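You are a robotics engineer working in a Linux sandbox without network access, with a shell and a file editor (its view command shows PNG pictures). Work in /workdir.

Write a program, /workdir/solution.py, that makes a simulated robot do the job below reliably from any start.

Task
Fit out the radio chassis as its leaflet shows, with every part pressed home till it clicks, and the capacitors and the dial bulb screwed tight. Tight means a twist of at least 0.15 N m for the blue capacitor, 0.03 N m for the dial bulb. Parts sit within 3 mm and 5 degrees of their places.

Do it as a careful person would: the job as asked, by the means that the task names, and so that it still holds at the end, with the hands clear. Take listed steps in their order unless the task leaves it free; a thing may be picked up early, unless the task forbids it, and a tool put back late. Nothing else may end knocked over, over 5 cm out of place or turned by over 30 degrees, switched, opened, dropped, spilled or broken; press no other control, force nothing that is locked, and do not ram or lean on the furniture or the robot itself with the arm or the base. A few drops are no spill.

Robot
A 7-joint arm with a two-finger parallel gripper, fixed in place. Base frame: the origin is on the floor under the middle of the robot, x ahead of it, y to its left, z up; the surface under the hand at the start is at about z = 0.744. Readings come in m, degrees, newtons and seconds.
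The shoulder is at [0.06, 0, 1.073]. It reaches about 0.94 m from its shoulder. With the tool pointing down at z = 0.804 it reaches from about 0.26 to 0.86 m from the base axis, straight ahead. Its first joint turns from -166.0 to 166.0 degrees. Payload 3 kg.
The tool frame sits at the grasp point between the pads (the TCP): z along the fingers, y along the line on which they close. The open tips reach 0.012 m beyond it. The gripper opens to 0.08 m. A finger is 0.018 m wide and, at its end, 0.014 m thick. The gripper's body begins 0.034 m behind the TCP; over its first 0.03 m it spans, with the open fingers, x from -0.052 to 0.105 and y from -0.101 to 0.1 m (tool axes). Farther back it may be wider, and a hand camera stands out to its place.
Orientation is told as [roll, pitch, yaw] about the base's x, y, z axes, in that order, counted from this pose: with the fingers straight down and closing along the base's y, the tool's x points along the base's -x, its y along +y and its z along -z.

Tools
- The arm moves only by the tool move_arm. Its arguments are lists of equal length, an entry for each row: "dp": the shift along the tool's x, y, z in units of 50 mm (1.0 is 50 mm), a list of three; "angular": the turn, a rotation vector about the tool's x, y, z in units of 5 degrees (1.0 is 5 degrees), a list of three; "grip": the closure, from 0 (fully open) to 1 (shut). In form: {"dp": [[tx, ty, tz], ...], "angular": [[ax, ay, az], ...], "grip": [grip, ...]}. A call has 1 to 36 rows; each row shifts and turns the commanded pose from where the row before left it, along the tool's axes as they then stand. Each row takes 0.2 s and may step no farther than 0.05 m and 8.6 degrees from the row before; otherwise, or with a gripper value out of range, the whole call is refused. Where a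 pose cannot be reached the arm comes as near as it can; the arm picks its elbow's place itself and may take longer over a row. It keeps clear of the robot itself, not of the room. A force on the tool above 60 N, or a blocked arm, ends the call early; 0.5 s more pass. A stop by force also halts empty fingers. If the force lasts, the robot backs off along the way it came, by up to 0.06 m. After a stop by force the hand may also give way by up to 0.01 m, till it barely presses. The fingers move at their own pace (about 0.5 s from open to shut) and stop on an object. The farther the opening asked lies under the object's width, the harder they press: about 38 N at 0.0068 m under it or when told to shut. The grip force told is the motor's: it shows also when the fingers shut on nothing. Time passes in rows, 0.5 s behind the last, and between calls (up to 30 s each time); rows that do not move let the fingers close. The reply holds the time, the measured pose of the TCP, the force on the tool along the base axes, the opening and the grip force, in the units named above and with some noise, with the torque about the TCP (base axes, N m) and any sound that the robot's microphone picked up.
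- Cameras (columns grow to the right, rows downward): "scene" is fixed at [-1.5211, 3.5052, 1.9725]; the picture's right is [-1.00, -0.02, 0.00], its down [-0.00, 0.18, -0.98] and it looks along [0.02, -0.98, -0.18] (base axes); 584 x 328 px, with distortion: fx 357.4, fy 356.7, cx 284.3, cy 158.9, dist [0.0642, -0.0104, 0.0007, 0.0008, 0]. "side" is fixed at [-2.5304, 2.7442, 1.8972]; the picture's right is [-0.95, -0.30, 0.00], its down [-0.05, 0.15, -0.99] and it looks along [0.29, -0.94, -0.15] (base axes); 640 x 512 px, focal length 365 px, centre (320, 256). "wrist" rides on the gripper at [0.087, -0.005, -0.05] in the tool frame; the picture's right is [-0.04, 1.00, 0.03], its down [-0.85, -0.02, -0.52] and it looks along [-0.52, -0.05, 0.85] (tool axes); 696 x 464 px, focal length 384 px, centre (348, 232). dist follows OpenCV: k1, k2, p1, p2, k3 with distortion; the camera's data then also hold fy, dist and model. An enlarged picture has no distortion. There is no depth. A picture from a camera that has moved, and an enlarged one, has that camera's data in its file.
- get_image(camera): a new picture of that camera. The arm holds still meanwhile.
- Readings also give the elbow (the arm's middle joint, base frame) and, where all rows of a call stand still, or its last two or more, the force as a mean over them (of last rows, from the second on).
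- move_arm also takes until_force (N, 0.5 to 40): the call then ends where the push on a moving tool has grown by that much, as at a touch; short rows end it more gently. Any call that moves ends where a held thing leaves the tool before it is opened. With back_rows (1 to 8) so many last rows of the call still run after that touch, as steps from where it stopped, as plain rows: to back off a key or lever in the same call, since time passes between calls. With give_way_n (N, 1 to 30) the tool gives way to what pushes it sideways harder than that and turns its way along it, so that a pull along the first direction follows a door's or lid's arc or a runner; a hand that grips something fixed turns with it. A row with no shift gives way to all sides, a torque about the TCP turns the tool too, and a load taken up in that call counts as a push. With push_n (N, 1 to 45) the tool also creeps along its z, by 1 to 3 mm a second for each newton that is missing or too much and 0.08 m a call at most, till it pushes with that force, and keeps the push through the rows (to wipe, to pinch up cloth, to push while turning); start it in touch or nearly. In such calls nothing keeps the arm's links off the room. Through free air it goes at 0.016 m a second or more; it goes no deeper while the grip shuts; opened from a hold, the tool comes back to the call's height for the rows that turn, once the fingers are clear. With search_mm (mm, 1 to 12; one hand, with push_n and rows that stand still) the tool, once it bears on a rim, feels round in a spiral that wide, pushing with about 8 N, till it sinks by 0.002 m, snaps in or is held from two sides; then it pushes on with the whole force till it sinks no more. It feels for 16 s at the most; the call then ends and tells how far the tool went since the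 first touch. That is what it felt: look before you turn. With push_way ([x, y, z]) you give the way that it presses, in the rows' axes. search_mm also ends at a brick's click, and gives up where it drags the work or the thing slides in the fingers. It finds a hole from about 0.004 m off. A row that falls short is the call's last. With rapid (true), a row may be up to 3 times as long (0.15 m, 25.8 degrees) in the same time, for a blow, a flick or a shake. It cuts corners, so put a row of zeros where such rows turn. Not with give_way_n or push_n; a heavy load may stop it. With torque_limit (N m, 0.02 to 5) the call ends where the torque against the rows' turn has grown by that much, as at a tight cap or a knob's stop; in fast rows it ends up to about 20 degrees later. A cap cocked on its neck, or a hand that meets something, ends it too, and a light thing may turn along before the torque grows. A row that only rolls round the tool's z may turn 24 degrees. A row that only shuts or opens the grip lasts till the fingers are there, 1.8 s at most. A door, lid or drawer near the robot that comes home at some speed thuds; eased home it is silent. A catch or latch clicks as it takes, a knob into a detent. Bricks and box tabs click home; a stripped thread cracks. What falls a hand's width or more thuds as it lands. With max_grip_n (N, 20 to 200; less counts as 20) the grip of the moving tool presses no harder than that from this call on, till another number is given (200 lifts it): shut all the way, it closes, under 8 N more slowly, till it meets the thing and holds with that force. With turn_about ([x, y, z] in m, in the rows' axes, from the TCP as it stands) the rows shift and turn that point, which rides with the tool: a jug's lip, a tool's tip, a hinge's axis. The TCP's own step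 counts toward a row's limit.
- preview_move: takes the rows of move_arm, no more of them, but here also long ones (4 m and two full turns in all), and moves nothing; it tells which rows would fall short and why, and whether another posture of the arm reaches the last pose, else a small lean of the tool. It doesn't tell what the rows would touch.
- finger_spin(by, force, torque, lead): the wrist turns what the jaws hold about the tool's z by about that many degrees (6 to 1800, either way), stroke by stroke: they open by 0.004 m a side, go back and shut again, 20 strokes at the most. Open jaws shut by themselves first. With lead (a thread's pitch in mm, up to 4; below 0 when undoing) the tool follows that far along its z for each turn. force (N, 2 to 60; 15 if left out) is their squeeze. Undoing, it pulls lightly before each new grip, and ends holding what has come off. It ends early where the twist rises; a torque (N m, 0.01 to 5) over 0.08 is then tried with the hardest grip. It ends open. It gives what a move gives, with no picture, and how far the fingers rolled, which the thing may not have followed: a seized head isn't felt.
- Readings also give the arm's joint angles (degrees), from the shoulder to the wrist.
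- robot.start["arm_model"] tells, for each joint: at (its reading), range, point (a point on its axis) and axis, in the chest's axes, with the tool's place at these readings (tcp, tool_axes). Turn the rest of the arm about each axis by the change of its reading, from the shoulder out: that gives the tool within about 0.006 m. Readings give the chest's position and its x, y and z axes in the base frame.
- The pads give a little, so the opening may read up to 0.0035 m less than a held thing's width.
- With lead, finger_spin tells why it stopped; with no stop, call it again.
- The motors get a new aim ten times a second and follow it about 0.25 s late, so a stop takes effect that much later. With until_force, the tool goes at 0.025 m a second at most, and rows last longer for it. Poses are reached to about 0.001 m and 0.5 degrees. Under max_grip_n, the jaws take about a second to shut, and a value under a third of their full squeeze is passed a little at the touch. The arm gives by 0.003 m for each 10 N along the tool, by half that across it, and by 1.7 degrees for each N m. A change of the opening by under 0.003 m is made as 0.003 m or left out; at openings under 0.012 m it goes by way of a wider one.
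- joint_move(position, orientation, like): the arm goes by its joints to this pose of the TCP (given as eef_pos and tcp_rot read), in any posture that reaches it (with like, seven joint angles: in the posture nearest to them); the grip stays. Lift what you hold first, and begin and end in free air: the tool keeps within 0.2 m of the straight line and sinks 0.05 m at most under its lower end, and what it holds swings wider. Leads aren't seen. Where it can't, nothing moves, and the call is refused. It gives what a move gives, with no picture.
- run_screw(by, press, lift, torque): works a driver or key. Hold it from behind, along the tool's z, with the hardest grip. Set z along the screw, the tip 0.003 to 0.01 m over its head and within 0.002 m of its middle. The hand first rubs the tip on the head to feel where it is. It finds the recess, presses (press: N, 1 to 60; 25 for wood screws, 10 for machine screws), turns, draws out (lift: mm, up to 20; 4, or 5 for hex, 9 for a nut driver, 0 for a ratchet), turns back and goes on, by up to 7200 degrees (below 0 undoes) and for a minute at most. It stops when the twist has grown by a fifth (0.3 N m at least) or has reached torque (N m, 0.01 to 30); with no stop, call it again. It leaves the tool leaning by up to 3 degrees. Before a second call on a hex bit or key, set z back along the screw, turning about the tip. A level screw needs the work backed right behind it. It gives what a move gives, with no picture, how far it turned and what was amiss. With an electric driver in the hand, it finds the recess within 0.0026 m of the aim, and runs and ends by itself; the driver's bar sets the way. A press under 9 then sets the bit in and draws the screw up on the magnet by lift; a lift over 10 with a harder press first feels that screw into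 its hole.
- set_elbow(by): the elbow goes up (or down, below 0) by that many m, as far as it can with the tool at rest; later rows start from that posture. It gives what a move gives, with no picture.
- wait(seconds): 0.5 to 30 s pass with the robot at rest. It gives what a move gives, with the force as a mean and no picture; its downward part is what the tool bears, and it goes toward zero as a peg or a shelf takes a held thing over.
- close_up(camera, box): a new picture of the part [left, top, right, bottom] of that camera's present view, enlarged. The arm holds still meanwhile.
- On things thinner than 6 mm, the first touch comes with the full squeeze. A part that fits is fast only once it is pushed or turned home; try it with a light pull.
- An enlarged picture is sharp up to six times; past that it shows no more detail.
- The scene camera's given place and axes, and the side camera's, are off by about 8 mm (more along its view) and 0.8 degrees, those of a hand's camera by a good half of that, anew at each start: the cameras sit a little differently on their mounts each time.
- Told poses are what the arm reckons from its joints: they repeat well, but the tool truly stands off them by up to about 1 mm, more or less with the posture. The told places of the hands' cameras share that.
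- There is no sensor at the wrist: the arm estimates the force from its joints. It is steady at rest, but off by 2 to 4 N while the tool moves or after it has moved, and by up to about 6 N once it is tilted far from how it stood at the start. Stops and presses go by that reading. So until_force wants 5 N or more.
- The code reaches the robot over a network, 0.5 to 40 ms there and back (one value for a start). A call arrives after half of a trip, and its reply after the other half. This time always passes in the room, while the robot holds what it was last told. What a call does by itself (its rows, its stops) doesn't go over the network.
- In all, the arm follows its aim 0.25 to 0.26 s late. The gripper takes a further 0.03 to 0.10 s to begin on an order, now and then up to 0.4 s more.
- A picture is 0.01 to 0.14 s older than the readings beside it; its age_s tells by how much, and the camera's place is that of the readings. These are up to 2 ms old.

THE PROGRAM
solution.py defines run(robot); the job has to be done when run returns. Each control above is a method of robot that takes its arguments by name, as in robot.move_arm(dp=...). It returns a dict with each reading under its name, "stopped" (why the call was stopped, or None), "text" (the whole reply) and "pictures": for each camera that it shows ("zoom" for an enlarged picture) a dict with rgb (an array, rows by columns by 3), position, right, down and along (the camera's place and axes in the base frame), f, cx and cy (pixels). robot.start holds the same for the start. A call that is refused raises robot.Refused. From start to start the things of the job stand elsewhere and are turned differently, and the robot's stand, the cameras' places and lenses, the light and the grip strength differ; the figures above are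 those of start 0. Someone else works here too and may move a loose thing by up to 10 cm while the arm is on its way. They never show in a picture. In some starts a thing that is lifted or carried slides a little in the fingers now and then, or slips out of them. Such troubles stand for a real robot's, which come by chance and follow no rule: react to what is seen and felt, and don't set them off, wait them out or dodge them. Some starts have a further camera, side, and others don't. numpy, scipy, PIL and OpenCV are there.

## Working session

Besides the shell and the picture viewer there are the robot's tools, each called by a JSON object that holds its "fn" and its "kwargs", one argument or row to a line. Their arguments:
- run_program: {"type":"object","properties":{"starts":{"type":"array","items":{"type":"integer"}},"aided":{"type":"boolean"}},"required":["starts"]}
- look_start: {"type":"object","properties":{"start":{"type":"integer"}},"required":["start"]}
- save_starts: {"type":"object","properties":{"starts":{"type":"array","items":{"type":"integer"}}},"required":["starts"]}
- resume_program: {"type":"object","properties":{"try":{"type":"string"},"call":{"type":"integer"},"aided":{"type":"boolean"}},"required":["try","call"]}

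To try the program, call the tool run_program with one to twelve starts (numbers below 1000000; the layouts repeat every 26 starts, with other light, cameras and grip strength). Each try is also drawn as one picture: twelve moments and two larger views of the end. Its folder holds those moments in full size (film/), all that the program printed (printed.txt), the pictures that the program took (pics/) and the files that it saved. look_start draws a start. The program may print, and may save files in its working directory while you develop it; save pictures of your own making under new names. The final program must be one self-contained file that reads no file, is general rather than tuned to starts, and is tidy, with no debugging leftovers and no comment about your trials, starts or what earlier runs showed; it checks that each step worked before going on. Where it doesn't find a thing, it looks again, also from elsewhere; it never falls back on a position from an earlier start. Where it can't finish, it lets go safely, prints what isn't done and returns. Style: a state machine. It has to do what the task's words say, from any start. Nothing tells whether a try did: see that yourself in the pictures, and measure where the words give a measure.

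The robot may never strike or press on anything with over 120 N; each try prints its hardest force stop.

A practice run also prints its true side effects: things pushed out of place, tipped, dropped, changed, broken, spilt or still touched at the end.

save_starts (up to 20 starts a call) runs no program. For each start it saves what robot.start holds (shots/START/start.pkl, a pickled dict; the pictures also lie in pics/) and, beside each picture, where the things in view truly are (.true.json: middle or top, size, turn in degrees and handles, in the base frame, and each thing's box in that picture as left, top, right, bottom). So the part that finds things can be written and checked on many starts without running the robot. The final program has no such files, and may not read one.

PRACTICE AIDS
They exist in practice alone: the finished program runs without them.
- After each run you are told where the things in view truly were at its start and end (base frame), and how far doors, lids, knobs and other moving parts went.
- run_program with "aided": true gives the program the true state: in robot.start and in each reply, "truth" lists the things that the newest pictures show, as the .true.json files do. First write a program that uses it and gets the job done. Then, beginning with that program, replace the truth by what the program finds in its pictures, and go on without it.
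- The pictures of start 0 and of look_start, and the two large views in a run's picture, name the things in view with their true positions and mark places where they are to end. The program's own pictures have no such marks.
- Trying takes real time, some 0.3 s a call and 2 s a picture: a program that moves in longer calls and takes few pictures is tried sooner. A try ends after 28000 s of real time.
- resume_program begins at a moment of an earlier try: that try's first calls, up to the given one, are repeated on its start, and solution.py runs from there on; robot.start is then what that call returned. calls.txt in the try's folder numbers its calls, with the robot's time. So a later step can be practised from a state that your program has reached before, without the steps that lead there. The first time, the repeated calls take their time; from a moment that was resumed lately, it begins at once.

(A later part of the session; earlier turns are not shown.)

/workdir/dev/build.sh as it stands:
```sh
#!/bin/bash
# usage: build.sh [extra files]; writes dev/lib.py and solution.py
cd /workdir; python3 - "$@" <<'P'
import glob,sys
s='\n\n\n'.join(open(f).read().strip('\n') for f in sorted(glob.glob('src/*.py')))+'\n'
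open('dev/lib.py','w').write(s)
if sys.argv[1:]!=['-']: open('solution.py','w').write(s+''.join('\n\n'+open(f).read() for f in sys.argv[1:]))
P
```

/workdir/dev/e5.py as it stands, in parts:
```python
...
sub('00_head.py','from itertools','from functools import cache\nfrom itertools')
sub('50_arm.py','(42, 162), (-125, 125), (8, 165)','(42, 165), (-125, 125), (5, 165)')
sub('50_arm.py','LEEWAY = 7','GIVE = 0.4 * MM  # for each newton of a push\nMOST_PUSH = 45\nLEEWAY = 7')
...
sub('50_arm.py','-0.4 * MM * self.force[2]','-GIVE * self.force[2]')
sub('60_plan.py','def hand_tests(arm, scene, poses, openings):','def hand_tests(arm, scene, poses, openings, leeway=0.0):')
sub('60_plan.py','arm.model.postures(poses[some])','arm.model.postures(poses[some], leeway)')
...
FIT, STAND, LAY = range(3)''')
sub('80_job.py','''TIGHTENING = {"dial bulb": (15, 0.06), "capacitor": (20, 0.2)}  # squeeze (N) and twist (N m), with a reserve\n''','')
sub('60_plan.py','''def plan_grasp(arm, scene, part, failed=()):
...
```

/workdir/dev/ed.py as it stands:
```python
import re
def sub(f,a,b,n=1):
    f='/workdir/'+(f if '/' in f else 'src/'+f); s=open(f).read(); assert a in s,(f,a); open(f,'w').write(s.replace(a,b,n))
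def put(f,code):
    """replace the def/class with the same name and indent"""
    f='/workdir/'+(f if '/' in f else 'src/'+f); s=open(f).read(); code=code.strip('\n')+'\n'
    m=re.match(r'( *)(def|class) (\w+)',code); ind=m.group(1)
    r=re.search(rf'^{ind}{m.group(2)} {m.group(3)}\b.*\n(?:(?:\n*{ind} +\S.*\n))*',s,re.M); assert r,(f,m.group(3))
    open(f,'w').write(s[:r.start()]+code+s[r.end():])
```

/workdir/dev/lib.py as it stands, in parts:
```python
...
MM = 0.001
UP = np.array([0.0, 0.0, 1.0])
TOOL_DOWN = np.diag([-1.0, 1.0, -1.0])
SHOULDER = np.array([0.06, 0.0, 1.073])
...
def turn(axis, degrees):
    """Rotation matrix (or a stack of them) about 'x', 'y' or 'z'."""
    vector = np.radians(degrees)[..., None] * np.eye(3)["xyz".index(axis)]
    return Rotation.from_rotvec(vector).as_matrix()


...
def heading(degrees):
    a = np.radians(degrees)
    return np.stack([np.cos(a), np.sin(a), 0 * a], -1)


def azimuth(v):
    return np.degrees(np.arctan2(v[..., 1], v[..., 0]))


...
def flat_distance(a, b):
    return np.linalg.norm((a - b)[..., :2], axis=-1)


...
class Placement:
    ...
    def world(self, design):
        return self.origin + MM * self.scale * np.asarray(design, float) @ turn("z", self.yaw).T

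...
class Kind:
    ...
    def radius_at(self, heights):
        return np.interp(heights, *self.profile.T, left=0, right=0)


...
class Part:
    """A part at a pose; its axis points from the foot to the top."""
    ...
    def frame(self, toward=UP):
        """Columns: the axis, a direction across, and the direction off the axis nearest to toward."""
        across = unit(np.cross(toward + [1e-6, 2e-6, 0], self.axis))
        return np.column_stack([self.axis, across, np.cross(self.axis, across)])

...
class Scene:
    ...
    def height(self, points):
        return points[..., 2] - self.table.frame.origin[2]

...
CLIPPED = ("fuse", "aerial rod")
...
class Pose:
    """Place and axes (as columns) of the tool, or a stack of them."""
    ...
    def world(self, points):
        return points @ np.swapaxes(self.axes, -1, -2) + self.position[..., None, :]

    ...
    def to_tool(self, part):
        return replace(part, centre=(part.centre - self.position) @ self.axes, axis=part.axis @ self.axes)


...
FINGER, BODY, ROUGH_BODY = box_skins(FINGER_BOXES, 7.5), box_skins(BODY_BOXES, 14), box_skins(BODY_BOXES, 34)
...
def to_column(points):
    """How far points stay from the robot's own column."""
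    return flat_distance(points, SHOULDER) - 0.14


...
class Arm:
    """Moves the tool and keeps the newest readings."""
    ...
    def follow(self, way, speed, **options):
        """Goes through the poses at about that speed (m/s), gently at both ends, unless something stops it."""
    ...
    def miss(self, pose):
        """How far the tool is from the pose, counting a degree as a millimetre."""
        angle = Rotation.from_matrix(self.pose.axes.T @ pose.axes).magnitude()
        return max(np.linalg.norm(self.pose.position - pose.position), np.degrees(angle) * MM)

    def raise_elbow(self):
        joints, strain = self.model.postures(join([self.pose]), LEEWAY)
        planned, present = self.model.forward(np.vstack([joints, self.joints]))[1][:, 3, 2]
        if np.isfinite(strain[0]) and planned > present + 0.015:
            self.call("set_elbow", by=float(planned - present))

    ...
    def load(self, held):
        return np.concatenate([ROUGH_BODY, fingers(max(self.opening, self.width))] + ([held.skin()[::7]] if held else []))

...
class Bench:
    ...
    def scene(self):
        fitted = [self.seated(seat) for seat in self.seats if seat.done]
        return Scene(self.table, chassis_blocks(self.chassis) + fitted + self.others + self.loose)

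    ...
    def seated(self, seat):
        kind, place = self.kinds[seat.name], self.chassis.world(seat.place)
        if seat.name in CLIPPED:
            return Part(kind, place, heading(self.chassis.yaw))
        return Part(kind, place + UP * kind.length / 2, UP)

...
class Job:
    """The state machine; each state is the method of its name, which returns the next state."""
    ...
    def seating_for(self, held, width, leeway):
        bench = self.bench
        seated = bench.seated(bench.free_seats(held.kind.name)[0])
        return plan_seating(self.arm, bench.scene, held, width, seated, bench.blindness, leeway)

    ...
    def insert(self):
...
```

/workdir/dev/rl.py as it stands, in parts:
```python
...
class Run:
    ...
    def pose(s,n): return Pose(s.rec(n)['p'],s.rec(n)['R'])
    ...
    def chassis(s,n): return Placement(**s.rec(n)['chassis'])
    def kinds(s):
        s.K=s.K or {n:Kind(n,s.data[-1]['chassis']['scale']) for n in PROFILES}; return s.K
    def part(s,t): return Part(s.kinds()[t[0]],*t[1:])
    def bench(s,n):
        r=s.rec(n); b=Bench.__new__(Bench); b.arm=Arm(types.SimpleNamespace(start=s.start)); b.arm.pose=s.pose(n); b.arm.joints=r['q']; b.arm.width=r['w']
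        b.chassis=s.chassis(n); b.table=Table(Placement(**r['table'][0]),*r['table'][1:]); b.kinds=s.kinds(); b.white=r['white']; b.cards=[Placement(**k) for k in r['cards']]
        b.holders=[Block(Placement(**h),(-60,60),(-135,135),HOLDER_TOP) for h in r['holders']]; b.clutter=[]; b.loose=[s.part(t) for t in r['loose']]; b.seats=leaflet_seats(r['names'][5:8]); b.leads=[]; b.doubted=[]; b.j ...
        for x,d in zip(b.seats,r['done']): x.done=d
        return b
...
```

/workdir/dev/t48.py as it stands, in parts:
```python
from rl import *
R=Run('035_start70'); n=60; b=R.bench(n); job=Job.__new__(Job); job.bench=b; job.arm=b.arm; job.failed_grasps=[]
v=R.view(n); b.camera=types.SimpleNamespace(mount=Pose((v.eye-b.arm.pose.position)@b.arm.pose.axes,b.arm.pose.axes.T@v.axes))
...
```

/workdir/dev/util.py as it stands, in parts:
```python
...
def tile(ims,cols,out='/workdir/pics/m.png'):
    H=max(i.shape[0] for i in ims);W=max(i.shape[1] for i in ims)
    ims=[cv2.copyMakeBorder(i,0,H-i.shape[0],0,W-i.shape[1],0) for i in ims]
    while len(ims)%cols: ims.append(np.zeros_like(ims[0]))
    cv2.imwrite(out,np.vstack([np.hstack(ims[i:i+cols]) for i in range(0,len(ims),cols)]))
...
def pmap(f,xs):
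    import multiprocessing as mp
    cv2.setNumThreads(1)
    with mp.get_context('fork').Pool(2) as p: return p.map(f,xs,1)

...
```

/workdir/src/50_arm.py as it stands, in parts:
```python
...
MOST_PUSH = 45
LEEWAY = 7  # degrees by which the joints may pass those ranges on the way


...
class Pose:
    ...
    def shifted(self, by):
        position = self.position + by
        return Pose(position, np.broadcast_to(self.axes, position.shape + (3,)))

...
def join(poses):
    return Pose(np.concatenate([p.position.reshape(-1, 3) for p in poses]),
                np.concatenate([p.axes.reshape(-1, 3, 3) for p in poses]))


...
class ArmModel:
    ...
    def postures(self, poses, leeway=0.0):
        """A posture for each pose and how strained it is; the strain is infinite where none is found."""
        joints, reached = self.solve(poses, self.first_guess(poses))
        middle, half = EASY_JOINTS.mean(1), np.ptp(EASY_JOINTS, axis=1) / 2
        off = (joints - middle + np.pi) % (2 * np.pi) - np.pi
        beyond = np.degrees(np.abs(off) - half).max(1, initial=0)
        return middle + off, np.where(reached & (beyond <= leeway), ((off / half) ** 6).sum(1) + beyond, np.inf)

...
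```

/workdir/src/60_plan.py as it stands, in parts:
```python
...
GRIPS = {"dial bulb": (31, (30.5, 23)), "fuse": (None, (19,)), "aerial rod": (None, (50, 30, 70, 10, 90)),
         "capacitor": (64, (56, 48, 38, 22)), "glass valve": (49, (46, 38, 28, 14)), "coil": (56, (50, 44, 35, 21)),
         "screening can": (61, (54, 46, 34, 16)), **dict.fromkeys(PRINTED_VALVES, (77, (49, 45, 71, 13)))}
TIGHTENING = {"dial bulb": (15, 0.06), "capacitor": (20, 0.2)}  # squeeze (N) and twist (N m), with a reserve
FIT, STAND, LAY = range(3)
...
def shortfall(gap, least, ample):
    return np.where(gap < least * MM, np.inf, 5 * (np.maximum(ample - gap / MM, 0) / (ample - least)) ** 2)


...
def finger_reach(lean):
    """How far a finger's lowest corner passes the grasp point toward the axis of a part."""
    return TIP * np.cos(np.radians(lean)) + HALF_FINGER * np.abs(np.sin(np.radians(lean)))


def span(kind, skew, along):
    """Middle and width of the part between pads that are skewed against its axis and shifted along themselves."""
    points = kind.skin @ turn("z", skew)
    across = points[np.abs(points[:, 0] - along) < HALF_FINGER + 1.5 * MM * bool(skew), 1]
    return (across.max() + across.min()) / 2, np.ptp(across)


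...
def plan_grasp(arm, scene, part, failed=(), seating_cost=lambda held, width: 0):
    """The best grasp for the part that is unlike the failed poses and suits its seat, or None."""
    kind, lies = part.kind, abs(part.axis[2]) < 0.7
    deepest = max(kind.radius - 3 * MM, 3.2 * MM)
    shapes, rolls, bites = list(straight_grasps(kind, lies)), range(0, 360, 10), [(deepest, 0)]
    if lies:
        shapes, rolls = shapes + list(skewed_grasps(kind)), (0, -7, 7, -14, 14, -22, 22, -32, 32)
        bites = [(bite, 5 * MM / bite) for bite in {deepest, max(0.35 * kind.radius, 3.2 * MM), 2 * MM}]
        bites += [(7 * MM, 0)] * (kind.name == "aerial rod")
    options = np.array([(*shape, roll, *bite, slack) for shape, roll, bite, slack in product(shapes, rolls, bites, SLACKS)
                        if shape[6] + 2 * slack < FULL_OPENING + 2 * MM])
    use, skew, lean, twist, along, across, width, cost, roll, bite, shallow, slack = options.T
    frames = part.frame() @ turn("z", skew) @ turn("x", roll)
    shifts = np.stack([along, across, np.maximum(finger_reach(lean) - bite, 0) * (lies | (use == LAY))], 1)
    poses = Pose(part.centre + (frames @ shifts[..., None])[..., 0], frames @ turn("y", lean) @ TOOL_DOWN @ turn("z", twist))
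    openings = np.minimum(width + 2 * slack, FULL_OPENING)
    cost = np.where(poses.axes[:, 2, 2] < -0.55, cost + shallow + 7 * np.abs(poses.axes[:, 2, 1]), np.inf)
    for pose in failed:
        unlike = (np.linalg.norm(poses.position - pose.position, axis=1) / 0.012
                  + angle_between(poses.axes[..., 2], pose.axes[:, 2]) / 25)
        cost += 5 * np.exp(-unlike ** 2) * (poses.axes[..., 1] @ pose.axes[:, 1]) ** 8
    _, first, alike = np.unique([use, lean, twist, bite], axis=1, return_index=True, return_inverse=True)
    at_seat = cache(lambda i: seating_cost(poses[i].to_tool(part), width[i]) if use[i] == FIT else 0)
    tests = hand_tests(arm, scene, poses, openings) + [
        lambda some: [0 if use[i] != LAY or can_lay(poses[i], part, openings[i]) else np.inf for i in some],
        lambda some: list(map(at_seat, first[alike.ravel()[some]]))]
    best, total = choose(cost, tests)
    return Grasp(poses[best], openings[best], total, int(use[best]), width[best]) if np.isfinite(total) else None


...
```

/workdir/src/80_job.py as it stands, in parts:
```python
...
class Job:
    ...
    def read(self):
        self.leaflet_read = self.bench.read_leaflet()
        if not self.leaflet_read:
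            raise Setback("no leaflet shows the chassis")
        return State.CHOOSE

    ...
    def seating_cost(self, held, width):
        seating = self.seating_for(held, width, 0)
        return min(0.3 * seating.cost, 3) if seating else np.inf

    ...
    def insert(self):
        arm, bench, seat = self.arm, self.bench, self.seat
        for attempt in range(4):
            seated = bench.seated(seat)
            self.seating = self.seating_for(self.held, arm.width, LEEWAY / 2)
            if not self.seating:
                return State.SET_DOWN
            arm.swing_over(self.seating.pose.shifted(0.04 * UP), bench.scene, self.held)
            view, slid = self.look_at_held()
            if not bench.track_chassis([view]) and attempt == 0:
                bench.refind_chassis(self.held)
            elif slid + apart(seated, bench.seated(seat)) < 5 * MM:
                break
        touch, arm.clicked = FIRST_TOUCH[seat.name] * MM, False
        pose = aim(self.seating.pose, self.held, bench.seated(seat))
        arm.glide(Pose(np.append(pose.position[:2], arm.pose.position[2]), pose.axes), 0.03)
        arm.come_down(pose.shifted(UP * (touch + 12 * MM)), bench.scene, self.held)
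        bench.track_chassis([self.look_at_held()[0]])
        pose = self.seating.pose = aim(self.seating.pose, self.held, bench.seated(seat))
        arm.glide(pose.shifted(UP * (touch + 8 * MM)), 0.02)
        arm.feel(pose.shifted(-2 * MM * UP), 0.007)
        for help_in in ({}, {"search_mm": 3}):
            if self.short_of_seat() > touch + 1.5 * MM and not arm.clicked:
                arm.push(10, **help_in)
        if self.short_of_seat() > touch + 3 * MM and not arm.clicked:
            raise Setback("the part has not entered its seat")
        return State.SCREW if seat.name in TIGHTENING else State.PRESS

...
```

```bash
cd /workdir/dev && export OMP_NUM_THREADS=1 && cat t43.py; cat util.py | head -40; cd ../runs; for d in 029* 032* 033* 034* 035*; do echo "== $d"; awk '/ (PICK|INSERT|PRESS|TAMP) fuse/{f=1} /^\[/{ if($0!~/ (PICK|INSERT|PRESS|TAMP) fuse/) f=0} /grasp fuse/{print} f&&(/move_arm|sight|short/){print}' $d/log.txt | head -12 | sed -E 's/T \[[^]]*\]//; s/mean force: \[[^]]*\]//; s/xyz.*//' | cut -c1-150 | grep -v "^ *#.*until_force"; done | head -150
```

```text
from util import *
import types
A=pickle.load(open('data/scenes.pkl','rb'))
POS=np.array([c.design(p.centre) for c,sc,F,*_ in A.values() for p in F if abs(p.axis[2])<.7 and p.kind.name not in CLIPPED])
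KN=['dial bulb']+['capacitor']*2+['red valve']*3+['glass valve']*3+['coil']*2+['screening can']*3
def base(s):
    c,sc,F,K,st,seats=A[s]
    return c,sc.without(*sc.parts),K,Arm(types.SimpleNamespace(start=st)),seats
def mc(s):
    c,sc,K,arm,seats=base(s); rng=np.random.default_rng(s); out=[]; n=0
    while n<130:
        k=K[rng.choice(KN)]; d=POS[rng.integers(len(POS))]+[*rng.normal(0,15,2),0]; d[2]=0
        p=Part(k,c.world(d)+UP*k.radius,heading(rng.uniform(0,360)))
        if not .28<flat_distance(p.centre,SHOULDER)<.87 or sc.to_solids(p.skin()).min()<.008 or sc.table.margins(p.centre).min()<.05: continue
        n+=1
        if not plan_grasp(arm,Scene(sc.table,sc.solids+[p]),p): out.append((s,k.name,p.centre,p.axis,0))
    print(s,len(out),end='; ',flush=True); return out
if __name__=='__main__':
    t=time.time(); R=sum(pmap(mc,list(A)),[]); pickle.dump(R,open('data/nograsp.pkl','wb')); print(len(R),130*len(A),time.time()-t)
    for s,n,p,a,_ in R: c=A[s][0]; print(s,n,c.design(p)[:2].round(),round((azimuth(a)-c.yaw)%180),flat_distance(p,SHOULDER).round(2),end=' | ')
import sys,pickle,time
sys.path.insert(0,'/workdir/dev')
import os
if os.path.exists("/workdir/pics/m.png"): os.remove("/workdir/pics/m.png")
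from lib import *
import lib
np.set_printoptions(suppress=True,linewidth=200,precision=4)
def load(s):
    D=pickle.load(open(f'/workdir/data/s{s}.pkl','rb'))
    for a,b in zip(D['S'],D['S'][1:]):
        if 'p' not in b: b['p']=a['p']; b['rpy']=a['rpy']
    return D
def mkview(x,err=np.zeros(6)):
    return DV(x['pic'],Pose(np.array(x['p']),Rotation.from_euler('xyz',x['rpy'],degrees=True).as_matrix()@TOOL_DOWN),x.get('w',0.08),err)
def views(D,tags,err=np.zeros(6)): return [mkview(x,err) for x in D['S'] if x['tag'] in tags]
def tr(D,n): return [t for t in D['T'] if t['name']==n]
def tile(ims,cols,out='/workdir/pics/m.png'):
    H=max(i.shape[0] for i in ims);W=max(i.shape[1] for i in ims)
    ims=[cv2.copyMakeBorder(i,0,H-i.shape[0],0,W-i.shape[1],0) for i in ims]
    while len(ims)%cols: ims.append(np.zeros_like(ims[0]))
    cv2.imwrite(out,np.vstack([np.hstack(ims[i:i+cols]) for i in range(0,len(ims),cols)]))
def bgr(rgb): return np.ascontiguousarray(np.clip(rgb[...,::-1]*255,0,255).astype(np.uint8))
NAMES={'dial bulb':'dial bulb','white fuse':'fuse','black aerial rod':'aerial rod','red valve':'red valve','gold valve':'gold valve','grey valve':'grey valve','blue capacitor':'capacitor','small glass valve':'glass valve','copper coil':'coil','screening can':'screening can'}
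def crop(v,part,size=150,label='',gain=1.2):
    u=v.project(part.centre); r=(part.kind.length*0.6+0.006)*v.f/((part.centre-v.eye)@v.axes[:,2]); k=size/2/r
    M=np.float32([[k,0,size/2-k*u[0]],[0,k,size/2-k*u[1]]]); im=cv2.warpAffine(bgr(v.rgb*gain),M,(size,size))
    for p in v.project(part.outline(v.eye)[0]):
        x,y=np.round(M@[*p,1]).astype(int)
        if 0<=x<size and 0<=y<size: im[y,x]=(0,255,0)
    cv2.putText(im,label,(2,11),0,0.38,(255,255,255),1); return im
def pmap(f,xs):
    import multiprocessing as mp
    cv2.setNumThreads(1)
    with mp.get_context('fork').Pool(2) as p: return p.map(f,xs,1)

class DV(View):
    def __init__(s,pic,*a): View.__init__(s,pic,*a); s.raw=pic['rgb']
    @property
    def rgb(s): return s.raw/255
NEW=[100,101,102,105,106,107,109,111,119]
== 029_start0
   grasp fuse use0 c1.7 skew0 lean20 roll0 at [ 5.  0. 11.] w9.4 open23 
   sight pick fuse s0.64 tilt 90 (true 27) err [ 0.8 -0.4  0.3] off [ 0.  -0.3 -0.1]
   short 3.8 aside [0.2 0.1]
      #206 move_arm {'push_n': 10} [615.   98.5 819. ] F [-3.5, 0.6, 11.1]  w 0.0078 | 
      #207 move_arm {'push_n': 18} [615.1  98.6 815.5] F [-2.2, 0.8, 12.9]  w 0.0078 |  / heard: snap
== 029_start1
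   grasp fuse use0 c1.7 skew0 lean-20 roll-0 at [-5. -0. 11.] w9.3 open23 
   sight pick fuse s0.88 tilt 90 (true 9) err [-0.1 -1.3  0.7] off [-0.1 -0.2  0. ]
   grasp fuse use0 c2.2 skew0 lean-20 roll0 at [-5.  0. 11.] w9.3 open23 
   sight pick fuse s0.74 tilt 90 (true 9) err [ 1.  -0.8  1.4] off [0.2 0.2 0. ]
   short 4.9 aside [ 0.2 -0.3]
      #238 move_arm {'push_n': 10} [616.3 158.  820.3] F [-2.6, -0.9, 9.4]  w 0.0077 | 
      #239 move_arm {'push_n': 18} [616.3 158.  816.5] F [-2.3, 0.3, 15.1]  w 0.0077 |  / heard: snap
== 029_start5
== 029_start9
   grasp fuse use0 c1.7 skew0 lean-20 roll-0 at [-5. -0. 11.] w9.4 open23 
   sight pick fuse s0.82 tilt 90 (true 27) err [0.2 0.2 0.8] off [ 0.1 -0.1  0.1]
   short 4.4 aside [0.2 0.5]
      #223 move_arm {'push_n': 10} [601.  171.6 818.1] F [-0.5, -2.1, 9.0]  w 0.0078 | 
      #224 move_arm {'push_n': 18} [601.  171.2 815.4] F [-0.8, -1.3, 17.1]  w 0.0078 |  / heard: snap
== 032_start13
   grasp fuse use0 c3.9 skew0 lean-20 roll0 at [-5.  0. 11.] w9.3 open23 
   sight pick fuse s0.62 tilt 90 (true 9) err [ 0.5 -0.6  1.1] off [ 0.2 -0.9 -0. ]
      #215 move_arm {} [ 759.6 -217.3  784.9] F [0.8, 1.7, 1.1]  w 0.0077 | 
   short 4.7 aside [0.9 0.2]
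      #228 move_arm {'push_n': 10} [469.3  43.4 819.5] F [-0.7, 1.2, 8.9]  w 0.0077 | 
   short 4.6 aside [0.8 0.2]
      #234 move_arm {'push_n': 10} [467.7  42.6 825.7] F [-1.6, 0.6, 10.9]  w 0.0 | 
      #235 move_arm {'push_n': 18} [467.3  42.7 824.8] F [-2.2, 0.4, 19.3]  w 0.0 | 
      #236 move_arm {'push_n': 26} [467.3  42.9 820.9] F [-0.2, -1.1, 17.9]  w 0.0 |  / heard: snap
== 032_start3
   grasp fuse use0 c3.4 skew0 lean-20 roll0 at [-5. -0. 11.] w9.6 open24 
   sight pick fuse s0.64 tilt 90 (true 27) err [1.3 0.1 0.5] off [ 0.5 -0.1 -0. ]
      #209 move_arm {} [728.6 344.4 772. ] F [-1.4, 0.8, -0.8]  w 0.0082 | 
   short 3.8 aside [ 0.1 -0.3]
      #222 move_arm {'push_n': 10} [432.9 559.6 804.9] F [-0.5, -0.7, 7.2]  w 0.0082 | 
   short 2.0 aside [-0.1 -0.5]
== 032_start5
   grasp fuse use0 c3.3 skew0 lean20 roll0 at [-5. -0. 11.] w9.8 open24 
   sight pick fuse s0.70 tilt 90 (true 9) err [-1.  -1.2  0.1] off [ 0.1 -0.1  0. ]
      #201 move_arm {} [667.1 -53.6 777.8] F [0.4, -0.8, 0.5]  w 0.0082 | 
   short 3.9 aside [ 0.2 -0.2]
      #214 move_arm {'push_n': 10} [298.8 194.2 814.4] F [-1.2, 1.1, 9.7]  w 0.0082 | 
   short 3.8 aside [ 0.2 -0.2]
      #220 move_arm {'push_n': 10} [298.  194.6 820. ] F [-0.9, 1.2, 8.3]  w 0.0 | 
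      #221 move_arm {'push_n': 18} [298.1 194.5 817.4] F [2.7, 0.9, 15.4]  w 0.0 | 
      #222 move_arm {'push_n': 26} [297.4 194.4 815.7] F [-0.9, -0.7, 25.8]  w 0.0 |  / heard: snap
== 032_start8
   grasp fuse use0 c3.6 skew-0 lean-20 roll0 at [ 5.  0. 11.] w9.3 open23 
   sight pick fuse s0.55 tilt 90 (true 9) err [ 0.2 -0.2 -1. ] off [ 0.4 -0.2 -0.1]
      #213 move_arm {} [ 686.8 -250.4  773.9] F [1.7, -1.9, 1.5]  w 0.0076 | 
   short 3.1 aside [ 0.2 -0.3]
      #235 move_arm {'push_n': 10} [585.1  99.1 807.8] F [1.9, -0.2, 9.3]  w 0.0076 | 
   short 2.8 aside [ 0.1 -0.3]
      #241 move_arm {'push_n': 10} [584.6  99.6 812.3] F [-0.9, -3.2, 9.7]  w 0.0 | 
      #242 move_arm {'push_n': 18} [584.8 100.1 810.5] F [-0.2, -0.8, 18.0]  w 0.0 |  / heard: snap
== 033_start19
   grasp fuse use0 c3.2 skew-0 lean-20 roll0 at [ 5.  0. 11.] w9.7 open24 
   sight pick fuse s0.56 tilt 91 (true 9) err [0.8 0.3 0.7] off [ 0.2 -0.2 -0. ]
      #222 move_arm {} [ 763.3 -113.8  780.7] F [-0.6, 1.1, 1.9]  w 0.0078 | 
   short 3.9 aside [ 0.  -0.5]
      #244 move_arm {'push_n': 10} [629.6 279.4 816.8] F [1.2, 0.1, 9.5]  w 0.0078 | 
      #245 move_arm {'push_n': 18} [629.7 279.6 813.3] F [-0.7, 0.3, 12.7]  w 0.0078 |  / heard: snap
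== 033_start2
   grasp fuse use0 c3.4 skew0 lean20 roll0 at [-5.  0. 11.] w9.7 open24 
   sight pick fuse s0.69 tilt 91 (true 9) err [ 0.2 -0.4 -0.2] off [0.3 0.2 0.1]
      #173 move_arm {} [672.1 412.5 771.8] F [-0.5, 0.1, 1.4]  w 0.0078 | 
   short 5.5 aside [-0.3  0.3]
      #186 move_arm {'push_n': 10} [341.5 631.  808.3] F [-1.8, -0.7, 9.6]  w 0.0078 | 
      #187 move_arm {'push_n': 18} [341.3 631.  804. ] F [-0.5, 0.2, 12.4]  w 0.0078 |  / heard: snap
== 033_start3
   grasp fuse use0 c3.4 skew-0 lean20 roll0 at [-5. -0. 11.] w9.6 open24 
   sight pick fuse s0.56 tilt 89 (true 27) err [ 0.   0.6 -1.4] off [ 0.3 -0.3  0.1]
      #207 move_arm {} [727.7 345.  769.3] F [-2.3, 0.5, -0.7]  w 0.018 | 
   grasp fuse use0 c3.8 skew0 lean20 roll0 at [ 5. -0. 11.] w9.6 open24 
   sight pick fuse s0.51 tilt 90 (true 27) err [ 1.  -0.4  0.6] off [ 0.5 -0.4 -0.1]
      #223 move_arm {} [726.8 345.2 772. ] F [0.1, 0.6, -0.5]  w 0.0082 | 
   short 2.3 aside [-0.5  0.3]
      #236 move_arm {'push_n': 10} [432.2 561.  803.8] F [-2.3, -1.1, 8.7]  w 0.0082 |  / heard: snap
== 033_start5
   grasp fuse use0 c3.4 skew0 lean-20 roll0 at [-5.  0. 11.] w9.8 open24 
   sight pick fuse s0.70 tilt 90 (true 9) err [-0.9 -1.5  0.4] off [ 0.  -0.6 -0. ]
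      #199 move_arm {} [666.5 -53.5 777.8] F [-0.8, -1.5, 1.0]  w 0.0082 | 
   short 4.1 aside [0.3 0. ]
      #212 move_arm {'push_n': 10} [298.9 194.2 813.8] F [-0.2, 0.8, 8.7]  w 0.0082 | 
      #213 move_arm {'push_n': 18} [299.1 194.1 812.6] F [-1.0, 0.0, 17.2]  w 0.0082 | 
      #214 move_arm {'push_n': 26} [299.2 193.9 810. ] F [0.2, -2.7, 26.7]  w 0.0082 |  / heard: snap
== 034_start56
   grasp fuse use0 c3.3 skew-0 lean20 roll0 at [-5. -0. 11.] w9.8 open24 
   sight pick fuse s0.79 tilt 89 (true 9) err [0.4 0.3 0.7] off [ 0.5  0.3 -0. ]
      #210 move_arm {} [ 386.5 -630.6  770.8] F [-0.7, 1.3, 0.8]  w 0.0083 | 
   short 5.3 aside [-0.  -0.1]
      #222 move_arm {'push_n': 10} [ 425.1 -502.6  807. ] F [-4.0, 2.0, 11.3]  w 0.0083 | 
      #223 move_arm {'push_n': 18} [ 424.8 -502.7  803.6] F [-2.8, 2.2, 15.0]  w 0.0083 |  / heard: snap
== 034_start57
   grasp fuse use0 c3.3 skew0 lean-20 roll0 at [-5.  0. 11.] w9.8 open24 
   sight pick fuse s0.67 tilt 90 (true 9) err [-0.6 -0.5 -0.2] off [ 0.2 -0.4  0. ]
      #199 move_arm {} [667.4 -52.  776.9] F [0.8, -1.8, -1.3]  w 0.0084 | 
   short 4.3 aside [ 0.9 -0.1]
      #212 move_arm {'push_n': 10} [299.8 194.1 812.5] F [0.4, -3.1, 9.4]  w 0.0084 | 
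      #213 move_arm {'push_n': 18} [299.6 194.2 809.4] F [-0.5, -3.6, 15.1]  w 0.0084 |  / heard: snap
== 034_start58
   grasp fuse use0 c3.5 skew0 lean-20 roll0 at [-5.  0. 11.] w9.5 open24 
   sight pick fuse s0.67 tilt 90 (true 9) err [-0.1  0.9 -0.2] off [-0.3  0.2  0.1]
      #187 move_arm {} [ 756.  -162.1  783.8] F [-0.7, -2.1, 2.8]  w 0.0078 | 
   short 4.6 aside [-0.2  0. ]
      #200 move_arm {'push_n': 10} [603.5 165.  819.2] F [-0.9, 0.5, 10.2]  w 0.0078 | 
      #201 move_arm {'push_n': 18} [603.4 165.1 815.5] F [-0.3, 0.6, 12.1]  w 0.0078 |  / heard: snap
== 034_start62
   grasp fuse use0 c3.6 skew0 lean20 roll0 at [ 5.  0. 11.] w9.4 open23 
   sight pick fuse s0.53 tilt 90 (true 9) err [1.2 1.  0.5] off [ 0.2 -0.3 -0.1]
      #160 move_arm {} [ 672.6 -176.   774.5] F [1.8, -1.8, 2.1]  w 0.0072 | 
   short 5.1 aside [-0.   0.1]
      #173 move_arm {'push_n': 10} [589.4 191.4 810.2] F [-2.8, -0.4, 10.4]  w 0.0072 | 
      #174 move_arm {'push_n': 18} [589.4 191.3 806.1] F [-0.3, 0.1, 11.7]  w 0.0072 |  / heard: snap
== 034_start63
   grasp fuse use0 c3.2 skew-0 lean20 roll0 at [-5. -0. 11.] w9.9 open24 
   sight pick fuse s0.68 tilt 90 (true 9) err [-0.4  0.4 -0.3] off [-0.1 -0.1  0.1]
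      #204 move_arm {} [730.8 -34.5 778.2] F [0.8, -0.4, 1.7]  w 0.0077 | 
   short 3.6 aside [0.  0.3]
      #217 move_arm {'push_n': 10} [566.4 310.9 814.7] F [-0.7, 0.6, 9.9]  w 0.0077 | 
      #218 move_arm {'push_n': 18} [566.6 310.9 811. ] F [-3.1, -1.0, 16.8]  w 0.0077 |  / heard: snap
== 034_start64
   grasp fuse use0 c3.4 skew0 lean-20 roll-0 at [ 5.  0. 11.] w9.7 open24 
   sight pick fuse s0.54 tilt 90 (true 9) err [-1.   0.2  0. ] off [-0.1 -0.7 -0.1]
      #204 move_arm {} [ 479.5 -564.6  772.7] F [-0.2, -0.9, -1.1]  w 0.008 | 
   short 4.4 aside [-0.4 -0.1]
      #217 move_arm {'push_n': 10} [ 578.3 -219.9  808.8] F [-1.9, 1.0, 9.5]  w 0.008 | 
      #218 move_arm {'push_n': 18} [ 578.4 -220.2  804.9] F [-3.9, 1.5, 13.9]  w 0.008 |  / heard: snap
== 035_start59
   grasp fuse use0 c3.7 skew-0 lean20 roll0 at [-5.  0. 11.] w9.4 open23 
   sight pick fuse s0.62 tilt 90 (true 9) err [ 1.2 -1.1  0.2] off [1.  0.3 0.2]
      #211 move_arm {} [ 672.1 -378.6  785.6] F [-0.8, 1.6, 2.4]  w 0.0175 | 
   grasp fuse use0 c4.2 skew0 lean20 roll-0 at [-5.  0. 11.] w9.4 open23 
   sight pick fuse s0.82 tilt 89 (true 9) err [-0.8 -0.5  0.5] off [-0.6  0.5 -0. ]
      #226 move_arm {} [ 671.7 -377.2  785.5] F [0.9, 1.9, 2.8]  w 0.0175 | 
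   grasp fuse use0 c8.6 skew0 lean-20 roll14 at [-5.  0. 11.] w9.4 open16 
   grasp fuse use0 c8.8 skew0 lean-20 roll14 at [-5.  0. 11.] w9.4 open16 
      #350 move_arm {} [ 675.4 -378.2  787.4] F [-1.1, 2.6, 4.0]  w 0.0075 | 
   short 2.4 aside [-0.1  0.3]
== 035_start66
   grasp fuse use0 c4.2 skew-0 lean-20 roll7 at [ 5. -0. 11.] w9.7 open24 
   sight pick fuse s0.61 tilt 90 (true 27) err [ 0.7 -0.6  1. ] off [ 0.  -0.1  0. ]
      #200 move_arm {} [752.7 220.  775.5] F [1.7, -0.4, 3.1]  w 0.0082 | 
   short 0.4 aside [-0.   0.2]
      #213 move_arm {'push_n': 10} [611.2  90.4 809. ] F [0.0, 0.2, 10.5]  w 0.0082 | 
      #214 move_arm {'push_n': 18} [611.2  90.4 809. ] F [-2.9, -0.9, 17.9]  w 0.0082 | 
      #215 move_arm {'push_n': 26} [611.2  90.5 808.6] F [-2.9, 0.2, 26.4]  w 0.0082 | 
      #216 move_arm {'push_n': 34} [611.4  90.6 807. ] F [-2.8, 0.1, 33.8]  w 0.0082 |  / heard: snap
```

```bash
cd /workdir/dev && export OMP_NUM_THREADS=1 && cat > t49.py <<'E'
from rl import *
A=pickle.load(open('/workdir/data/scenes.pkl','rb'))
for s,(c,sc,F,K,st,seats) in A.items():
    r=[flat_distance(c.world(x.place),SHOULDER) for x in seats]
    print(s,c.origin.round(3),'r',flat_distance(c.origin,SHOULDER).round(2),'bearing',azimuth(c.origin-SHOULDER).round(),'yaw',round(c.yaw),'rel',round((c.yaw-azimuth(c.origin-SHOULDER))%360),'table yaw',round(sc.table.frame.yaw),'rel',round((c.yaw-sc.table.frame.yaw+180)%360-180),'seats',round(min(r),2),round(max(r),2))
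E
python3 t49.py
```

```text
Traceback (most recent call last):
  File "/workdir/dev/t49.py", line 4, in <module>
    r=[flat_distance(c.world(x.place),SHOULDER) for x in seats]
                             ^^^^^^^
AttributeError: 'Part' object has no attribute 'place'
```

```bash
cd /workdir/dev && export OMP_NUM_THREADS=1 && sed -i 's/c.world(x.place)/x.centre/' t49.py && python3 t49.py
```

```text
3 [0.505 0.47  0.731] r 0.65 bearing 47.0 yaw 308 rel 262 table yaw -43 rel -9 seats 0.58 0.73
4 [ 0.499 -0.412  0.73 ] r 0.6 bearing -43.0 yaw 51 rel 94 table yaw -126 rel 176 seats 0.54 0.68
8 [ 0.586 -0.012  0.734] r 0.53 bearing -1.0 yaw 270 rel 271 table yaw -90 rel 0 seats 0.47 0.59
10 [0.605 0.08  0.734] r 0.55 bearing 8.0 yaw 278 rel 270 table yaw -86 rel 4 seats 0.49 0.62
12 [ 0.521 -0.322  0.732] r 0.56 bearing -35.0 yaw 240 rel 275 table yaw -120 rel 0 seats 0.5 0.63
13 [0.578 0.038 0.744] r 0.52 bearing 4.0 yaw 357 rel 353 table yaw -79 rel 76 seats 0.4 0.64
14 [ 0.582 -0.019  0.733] r 0.52 bearing -2.0 yaw 255 rel 257 table yaw -96 rel -8 seats 0.45 0.61
15 [ 0.591 -0.042  0.745] r 0.53 bearing -5.0 yaw 277 rel 281 table yaw -86 rel 2 seats 0.46 0.6
16 [ 0.666 -0.034  0.736] r 0.61 bearing -3.0 yaw 270 rel 273 table yaw -85 rel -5 seats 0.54 0.67
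17 [0.593 0.17  0.733] r 0.56 bearing 18.0 yaw 264 rel 246 table yaw -92 rel -4 seats 0.46 0.66
100 [ 0.62  -0.012  0.745] r 0.56 bearing -1.0 yaw 273 rel 274 table yaw -85 rel -2 seats 0.5 0.62
101 [0.648 0.054 0.745] r 0.59 bearing 5.0 yaw 287 rel 282 table yaw -82 rel 9 seats 0.52 0.66
102 [0.42  0.545 0.731] r 0.65 bearing 57.0 yaw 312 rel 255 table yaw -47 rel -1 seats 0.57 0.74
105 [0.415 0.207 0.737] r 0.41 bearing 30.0 yaw 6 rel 336 table yaw -82 rel 88 seats 0.27 0.53
106 [0.626 0.053 0.744] r 0.57 bearing 5.0 yaw 281 rel 276 table yaw -80 rel 1 seats 0.5 0.64
107 [ 0.644 -0.125  0.747] r 0.6 bearing -12.0 yaw 80 rel 93 table yaw -99 rel 179 seats 0.54 0.67
109 [0.621 0.06  0.745] r 0.56 bearing 6.0 yaw 280 rel 274 table yaw -81 rel 1 seats 0.5 0.63
111 [0.589 0.195 0.736] r 0.56 bearing 20.0 yaw 281 rel 260 table yaw -77 rel -3 seats 0.49 0.65
119 [0.648 0.164 0.741] r 0.61 bearing 16.0 yaw 269 rel 254 table yaw -83 rel -7 seats 0.53 0.7
```

```bash
cd /workdir/dev && export OMP_NUM_THREADS=1 && cat > /tmp/e.py <<'E'
import sys; sys.path.insert(0,'/workdir/dev')
from ed import *
put('60_plan.py','''
def straight_grasps(kind, lies, cradled):
    """Rows of use, skew, lean toward the top, twist, shift along and across the pads, width and cost.

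    Only the corner of a leaning finger fits between the saddles of the fuse's cradle, or between its clips.
    """
    top, sides = GRIPS[kind.name]
    for lean, twist in product((50, 45, 40, 35, 20, 10, 0, -10, -20, -35, -45), (0, 180)):
        lowest = (np.concatenate([FINGER, ROUGH_BODY]) @ (turn("y", lean) @ TOOL_DOWN @ turn("z", twist))[0]).min()
        for rank, grip in enumerate(sides):
            along, over_foot = grip * kind.mm - kind.length / 2, grip * kind.mm + lowest
            costs = {LAY: 7 + abs(lean) / 45 + 50 * abs(along)}
            if kind.name == "fuse" and abs(lean) <= 20:
                along = np.sign(lean) * MM
                costs = {} if cradled and abs(lean) < 20 else {**costs, FIT: 2.5 - abs(lean) / 8}
            elif kind.name == "aerial rod" and abs(lean) <= 20 and rank == 0:
                costs[FIT] = abs(lean) / 15
            elif top and lean >= 35 and over_foot > 3.5 * MM:
                costs = {STAND: abs(lean - 46) / 10 + 0.3 * (rank + shortfall(over_foot, 3, 12)) + (2 if lies else 6)}
            for use, cost in costs.items():
                yield use, 0, lean, twist, along, *span(kind, 0, along), cost
    if top and not lies:
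        along = top * kind.mm - kind.length / 2
        leaning = [] if kind.name in TIGHTENING else product((76, 64), (0, 180))
        for lean, twist in [(90, 0), *leaning]:
            yield FIT, 0, lean, twist, along, 0, 2 * kind.radius_at(along - 8 * MM), (90 - lean) / 12
''')
sub('60_plan.py','''    deepest = max(kind.radius - 3 * MM, 3.2 * MM)
    shapes, rolls, bites = list(straight_grasps(kind, lies)), range(0, 360, 10), [(deepest, 0)]''','''    deepest, cradled = max(kind.radius - 3 * MM, 3 * MM), scene.height(part.centre) > kind.radius + 8 * MM
    shapes, rolls, bites = list(straight_grasps(kind, lies, cradled)), range(0, 360, 10), [(deepest, 0)]''')
sub('60_plan.py','max(0.35 * kind.radius, 3.2 * MM)','max(0.35 * kind.radius, 3 * MM)')
E
python3 /tmp/e.py && ./build.sh - && cat > t50.py <<'E'
from rl import *
R=Run('035_start70'); n=60; b=R.bench(n); job=Job.__new__(Job); job.bench=b; job.arm=b.arm; job.failed_grasps=[]
b.blindness=lambda p:0
b.holders=[];b.cards=[];b.loose=[]
def holds(k):
    lies=k.name in CLIPPED; p=Part(k,np.zeros(3),heading(0) if lies else UP)
    for use,skew,lean,twist,along,across,width,cost in sorted(straight_grasps(k,lies,False),key=lambda r:r[-1]):
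        if use==FIT:
            f=p.frame(); pose=Pose(f@[along,across,max(finger_reach(lean)-3*MM,0)*lies],f@turn('y',lean)@TOOL_DOWN@turn('z',twist))
            yield lean,pose.to_tool(p),width
def one(a):
    r,yaw=a; b.chassis=replace(b.chassis,origin=np.array([.06+r,0,b.chassis.origin[2]]),yaw=yaw); out=[]
    for s in b.seats: s.done=False
    for i,s in enumerate(b.seats):
        res=None
        for lean,h,w in holds(b.kinds[s.name]):
            m=job.seating_for(h,w,0)
            if m: res=lean; break
        if res is None: out.append(f'{i}:{s.name} NONE r{flat_distance(b.seated(s).centre,SHOULDER):.2f}'+('(lee ok)' if any(job.seating_for(h,w,3.5) for _,h,w in holds(b.kinds[s.name])) else ''))
        elif s.name=='fuse' and abs(res)<20: out.append(f'fuse {res}')
        s.done=True
    return a,out
t=time.time()
for a,o in pmap(one,list(product((.38,.42,.47,.56,.68),range(0,360,15)))):
    if o: print(a,o)
print(time.time()-t)
E
python3 t50.py
```

```text
(0.38, 0) ['0:dial bulb NONE r0.33(lee ok)', '1:fuse NONE r0.27(lee ok)']
(0.38, 15) ['0:dial bulb NONE r0.33(lee ok)', '1:fuse NONE r0.27(lee ok)', '2:aerial rod NONE r0.27(lee ok)']
(0.38, 30) ['0:dial bulb NONE r0.33(lee ok)', '2:aerial rod NONE r0.26']
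(0.38, 45) ['0:dial bulb NONE r0.34(lee ok)', '2:aerial rod NONE r0.27']
(0.38, 60) ['2:aerial rod NONE r0.28']
(0.38, 75) ['2:aerial rod NONE r0.30(lee ok)']
(0.38, 120) ['4:capacitor NONE r0.34(lee ok)']
(0.38, 135) ['3:capacitor NONE r0.34(lee ok)', '4:capacitor NONE r0.30']
(0.38, 150) ['3:capacitor NONE r0.32', '4:capacitor NONE r0.28']
(0.38, 165) ['fuse 10', '3:capacitor NONE r0.32', '4:capacitor NONE r0.26']
(0.38, 180) ['fuse 10', '3:capacitor NONE r0.31', '4:capacitor NONE r0.25']
(0.38, 195) ['fuse 10', '3:capacitor NONE r0.32', '4:capacitor NONE r0.26', '10:glass valve NONE r0.25(lee ok)', '15:screening can NONE r0.25(lee ok)']
(0.38, 210) ['3:capacitor NONE r0.32', '4:capacitor NONE r0.28', '10:glass valve NONE r0.24(lee ok)', '15:screening can NONE r0.24(lee ok)']
(0.38, 225) ['3:capacitor NONE r0.34(lee ok)', '4:capacitor NONE r0.30', '10:glass valve NONE r0.25(lee ok)']
(0.38, 240) ['4:capacitor NONE r0.34(lee ok)']
(0.38, 315) ['0:dial bulb NONE r0.34(lee ok)', '13:screening can NONE r0.25(lee ok)']
(0.38, 330) ['0:dial bulb NONE r0.33(lee ok)', '8:glass valve NONE r0.24(lee ok)', '13:screening can NONE r0.24(lee ok)']
(0.38, 345) ['0:dial bulb NONE r0.33(lee ok)', '1:fuse NONE r0.27(lee ok)', '8:glass valve NONE r0.25(lee ok)', '13:screening can NONE r0.25(lee ok)']
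(0.42, 135) ['4:capacitor NONE r0.34(lee ok)']
(0.42, 150) ['4:capacitor NONE r0.32']
(0.42, 165) ['fuse 10', '4:capacitor NONE r0.30']
(0.42, 180) ['fuse 10', '4:capacitor NONE r0.29']
(0.42, 195) ['fuse 10', '4:capacitor NONE r0.30']
(0.42, 210) ['4:capacitor NONE r0.32']
(0.42, 225) ['4:capacitor NONE r0.34(lee ok)']
(0.47, 165) ['fuse 10', '4:capacitor NONE r0.35(lee ok)']
(0.47, 180) ['fuse 10', '4:capacitor NONE r0.34(lee ok)']
(0.47, 195) ['fuse 10', '4:capacitor NONE r0.35(lee ok)']
(0.68, 0) ['4:capacitor NONE r0.81']
(0.68, 15) ['4:capacitor NONE r0.80(lee ok)']
(0.68, 345) ['4:capacitor NONE r0.80(lee ok)']
16.04400134086609
```

```bash
cd /workdir/dev && export OMP_NUM_THREADS=1 && cat > /tmp/e.py <<'E'
import sys; sys.path.insert(0,'/workdir/dev')
from ed import *
sub('50_arm.py','LEEWAY = 7  # degrees by which the joints may pass those ranges on the way\n','')
sub('50_arm.py','GIVE = ','LEEWAY = np.array([7, 7, 7, 7, 7, 32, 7])  # degrees by which the joints may pass those ranges if need be\nGIVE = ')
sub('50_arm.py','''        beyond = np.degrees(np.abs(off) - half).max(1, initial=0)
        return middle + off, np.where(reached & (beyond <= leeway), ((off / half) ** 6).sum(1) + beyond, np.inf)''','''        beyond = np.maximum(np.degrees(np.abs(off) - half), 0)
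        return middle + off, np.where(reached & (beyond <= leeway).all(1), ((off / half) ** 6 + beyond).sum(1), np.inf)''')
sub('80_job.py','self.seating_for(held, width, 0)','self.seating_for(held, width, 0.7 * LEEWAY)')
sub('80_job.py','arm.width, LEEWAY / 2)','arm.width, 0.85 * LEEWAY)')
sub('60_plan.py','FIT: 2.5 - abs(lean) / 8','FIT: 4 - abs(lean) / 5')
E
python3 /tmp/e.py && ./build.sh - && sed -i 's/job.seating_for(h,w,0)/job.seating_for(h,w,.7*LEEWAY)/; s/job.seating_for(h,w,3.5)/job.seating_for(h,w,LEEWAY)/' t50.py && python3 - <<'E'
s=open('/workdir/dev/t50.py').read()
s=s.replace("        s.done=True\n    return","        elif m.cost>12 and s.name in ('fuse','dial bulb','capacitor') and yaw%30==0: out.append((i,res,round(m.cost),np.degrees(b.arm.model.postures(join([m.pose]))[0][0,3:6]).round().tolist(),np.degrees(b.arm.model.postures(join([m.pose.shifted(.04*UP)]))[0][0,3:6]).round().tolist()))\n        s.done=True\n    return")
open('/workdir/dev/t50.py','w').write(s)
E
python3 t50.py
```

```text
(0.38, 45) ['2:aerial rod NONE r0.27(lee ok)']
(0.38, 60) ['2:aerial rod NONE r0.28(lee ok)']
(0.38, 135) ['4:capacitor NONE r0.30']
(0.38, 150) ['4:capacitor NONE r0.28']
(0.38, 165) ['3:capacitor NONE r0.32(lee ok)', '4:capacitor NONE r0.26']
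(0.38, 180) [(1, 20, 15, [148.0, -0.0, -11.0], [150.0, -0.0, -5.0]), '3:capacitor NONE r0.31(lee ok)', '4:capacitor NONE r0.25']
(0.38, 195) ['3:capacitor NONE r0.32(lee ok)', '4:capacitor NONE r0.26']
(0.38, 210) ['4:capacitor NONE r0.28']
(0.38, 225) ['4:capacitor NONE r0.30']
(0.42, 150) ['4:capacitor NONE r0.32(lee ok)']
(0.42, 165) ['4:capacitor NONE r0.30']
(0.42, 180) ['4:capacitor NONE r0.29']
(0.42, 195) ['4:capacitor NONE r0.30']
(0.42, 210) ['4:capacitor NONE r0.32(lee ok)']
(0.68, 0) ['4:capacitor NONE r0.81']
14.137425661087036
```

```bash
cd /workdir/dev && export OMP_NUM_THREADS=1 && cat > t51.py <<'E'
from rl import *
R=Run('035_start70'); n=60; b=R.bench(n); M=b.arm.model
for r in (.22,.25,.28,.31,.34,.38):
    for dz in (.11,.18):
        P=Pose(np.tile([.06+r,0,.73+dz],(4,1)),turn('z',np.array([0,90,180,270]))@TOOL_DOWN)
        q,s=M.postures(P,LEEWAY); print(r,dz,np.degrees(q[0]).round(),np.degrees(q[:,6]).round(),s.round(1),(to_column(P.world(BODY)).min(1)*1000).round())
print(R.start['arm_model']['range'])
E
python3 t51.py
```

```text
0.22 0.11 [ -0. -62.   0. 172.  -0.  43.  -0.] [  -0.  -90. -180.   90.] [inf inf inf inf] [-30. -22.  28. -22.]
0.22 0.18 [ -0. -70.   0. 172.  -0.  58.  -0.] [  -0.  -90. -180.   90.] [inf inf inf inf] [-30. -22.  28. -22.]
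0.25 0.11 [ -0. -23.   0. 172.  -0.  19.  -0.] [  -0.  -90. -180.   90.] [inf inf inf inf] [ 0.  8. 58.  8.]
0.25 0.18 [ -0. -45.   0. 172.  -0.  42.  -0.] [  -0.  -90. -180.   90.] [inf inf inf inf] [ 0.  8. 58.  8.]
0.28 0.11 [ -0. -13.   0. 172.  -0.  15.  -0.] [  -0.  -90. -180.   90.] [inf inf inf inf] [30. 38. 88. 38.]
0.28 0.18 [ -0. -32.   0. 172.  -0.  35.  -0.] [  -0.  -90. -180.   90.] [inf inf inf inf] [30. 38. 88. 38.]
0.31 0.11 [ -0.  -7.   0. 172.  -0.  15.  -0.] [  -0.  -90. -180.   90.] [inf inf inf inf] [ 60.  68. 118.  68.]
0.31 0.18 [ -0. -24.   0. 172.  -0.  33.  -0.] [  -0.  -90. -180.   90.] [8.6 8.6 9.  9. ] [ 60.  68. 118.  68.]
0.34 0.11 [ -0.  -3.   0. 167.  -0.  16.  -0.] [  -0.  -90. -180.   90.] [3.4 3.4 3.9 3.9] [ 90.  98. 148.  98.]
0.34 0.18 [ -0. -18.   0. 166.  -0.  32.  -0.] [  -0.  -90. -180.   90.] [2.6 2.6 3.1 3.1] [ 90.  98. 148.  98.]
0.38 0.11 [ -0.   2.   0. 160.  -0.  18.  -0.] [  -0.  -90. -180.   90.] [0.9 0.9 1.4 1.4] [130. 138. 188. 138.]
0.38 0.18 [ -0. -11.   0. 159.  -0.  32.  -0.] [  -0.  -90. -180.   90.] [0.7 0.7 1.1 1.1] [130. 138. 188. 138.]
[[-164.0, 164.0], [-99.0, 99.0], [-164.0, 164.0], [6.0, 174.0], [-164.0, 164.0], [-33.0, 179.0], [-209.0, 119.0]]
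```

```bash
cd /workdir && cat dev/x0.py; cat > dev/x2.py <<'E'
def run(robot):
    np.set_printoptions(suppress=True,linewidth=200,precision=3,legacy='1.25')
    arm=Arm(robot)
    def go(p,yaw,sp=.1):
        P=Pose(np.array(p),turn('z',yaw)@TOOL_DOWN); arm.follow(P,sp); print(round(float(flat_distance(P.position,SHOULDER)),3),yaw,'miss',round(arm.miss(P)*1000,1),np.degrees(arm.joints).round(1),arm.stopped)
    def at(r,z,b=35): return SHOULDER*[1,1,0]+r*heading(b)+z*UP
    go(at(.45,1.07,0),0,.2); arm.raise_elbow()
    for yaw in (35,125,215):
        go(at(.42,1.0),yaw,.2); arm.raise_elbow(); arm.raise_elbow()
        for r in (.33,.31,.29,.27,.25):
            go(at(r,.84),yaw,.05)
        go(at(.42,1.0),yaw,.2); arm.raise_elbow()
        go(at(.28,.92),yaw,.1); go(at(.28,.84),yaw,.05)
    go(at(.42,1.0),yaw,.2)
E
dev/build.sh dev/x2.py
```

```text
import pickle
np.set_printoptions(suppress=True,linewidth=200,precision=3,legacy='1.25')
class P:
    def __init__(s,r,run):
        s.r=r; s.Refused=r.Refused; s.start=dict(pickle.load(open(f'/workdir/runs/{run}/log.pkl','rb'))['start']); s.start.update(r.start)
    def __getattr__(s,n): return getattr(s.r,n)
def say(a,t): print(t,(a.pose.position*1000).round(1),np.degrees(a.pose.axes[:2,2]).round(1),a.force,a.width,'clicked',a.clicked,a.stopped[:40],flush=True)
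def restore(robot,run,n):
    D=pickle.load(open(f'/workdir/runs/{run}/log.pkl','rb'))['data']; r=D[n-1]
    if 'wrist' not in robot.start['pictures']: robot.start['pictures']=robot.get_image(camera='wrist')['pictures']
    job=Job(Proxy(robot)); b=job.bench; b.camera.mount_error=r['err']; b.chassis=Placement(**r['chassis']); b.kinds={k:Kind(k,b.chassis.scale) for k in PROFILES}
    part=lambda t:t and Part(b.kinds[t[0]],*t[1:])
    b.table=Table(Placement(**r['table'][0]),*r['table'][1:]); b.white=r['white']; b.cards=[Placement(**k) for k in r['cards']]
    b.holders=[Block(Placement(**h),(-60,60),(-135,135),HOLDER_TOP) for h in r['holders']]; b.loose=[part(t) for t in r['loose']]; b.seats=leaflet_seats(r['names'][5:8])
    for x,d in zip(b.seats,r['done']): x.done=d
    job.leaflet_read=True; job.held=part(r['held']); job.arm.opening=0 if job.held else job.arm.width
    Log.f=open('log.txt','w'); hook(job); return job
```

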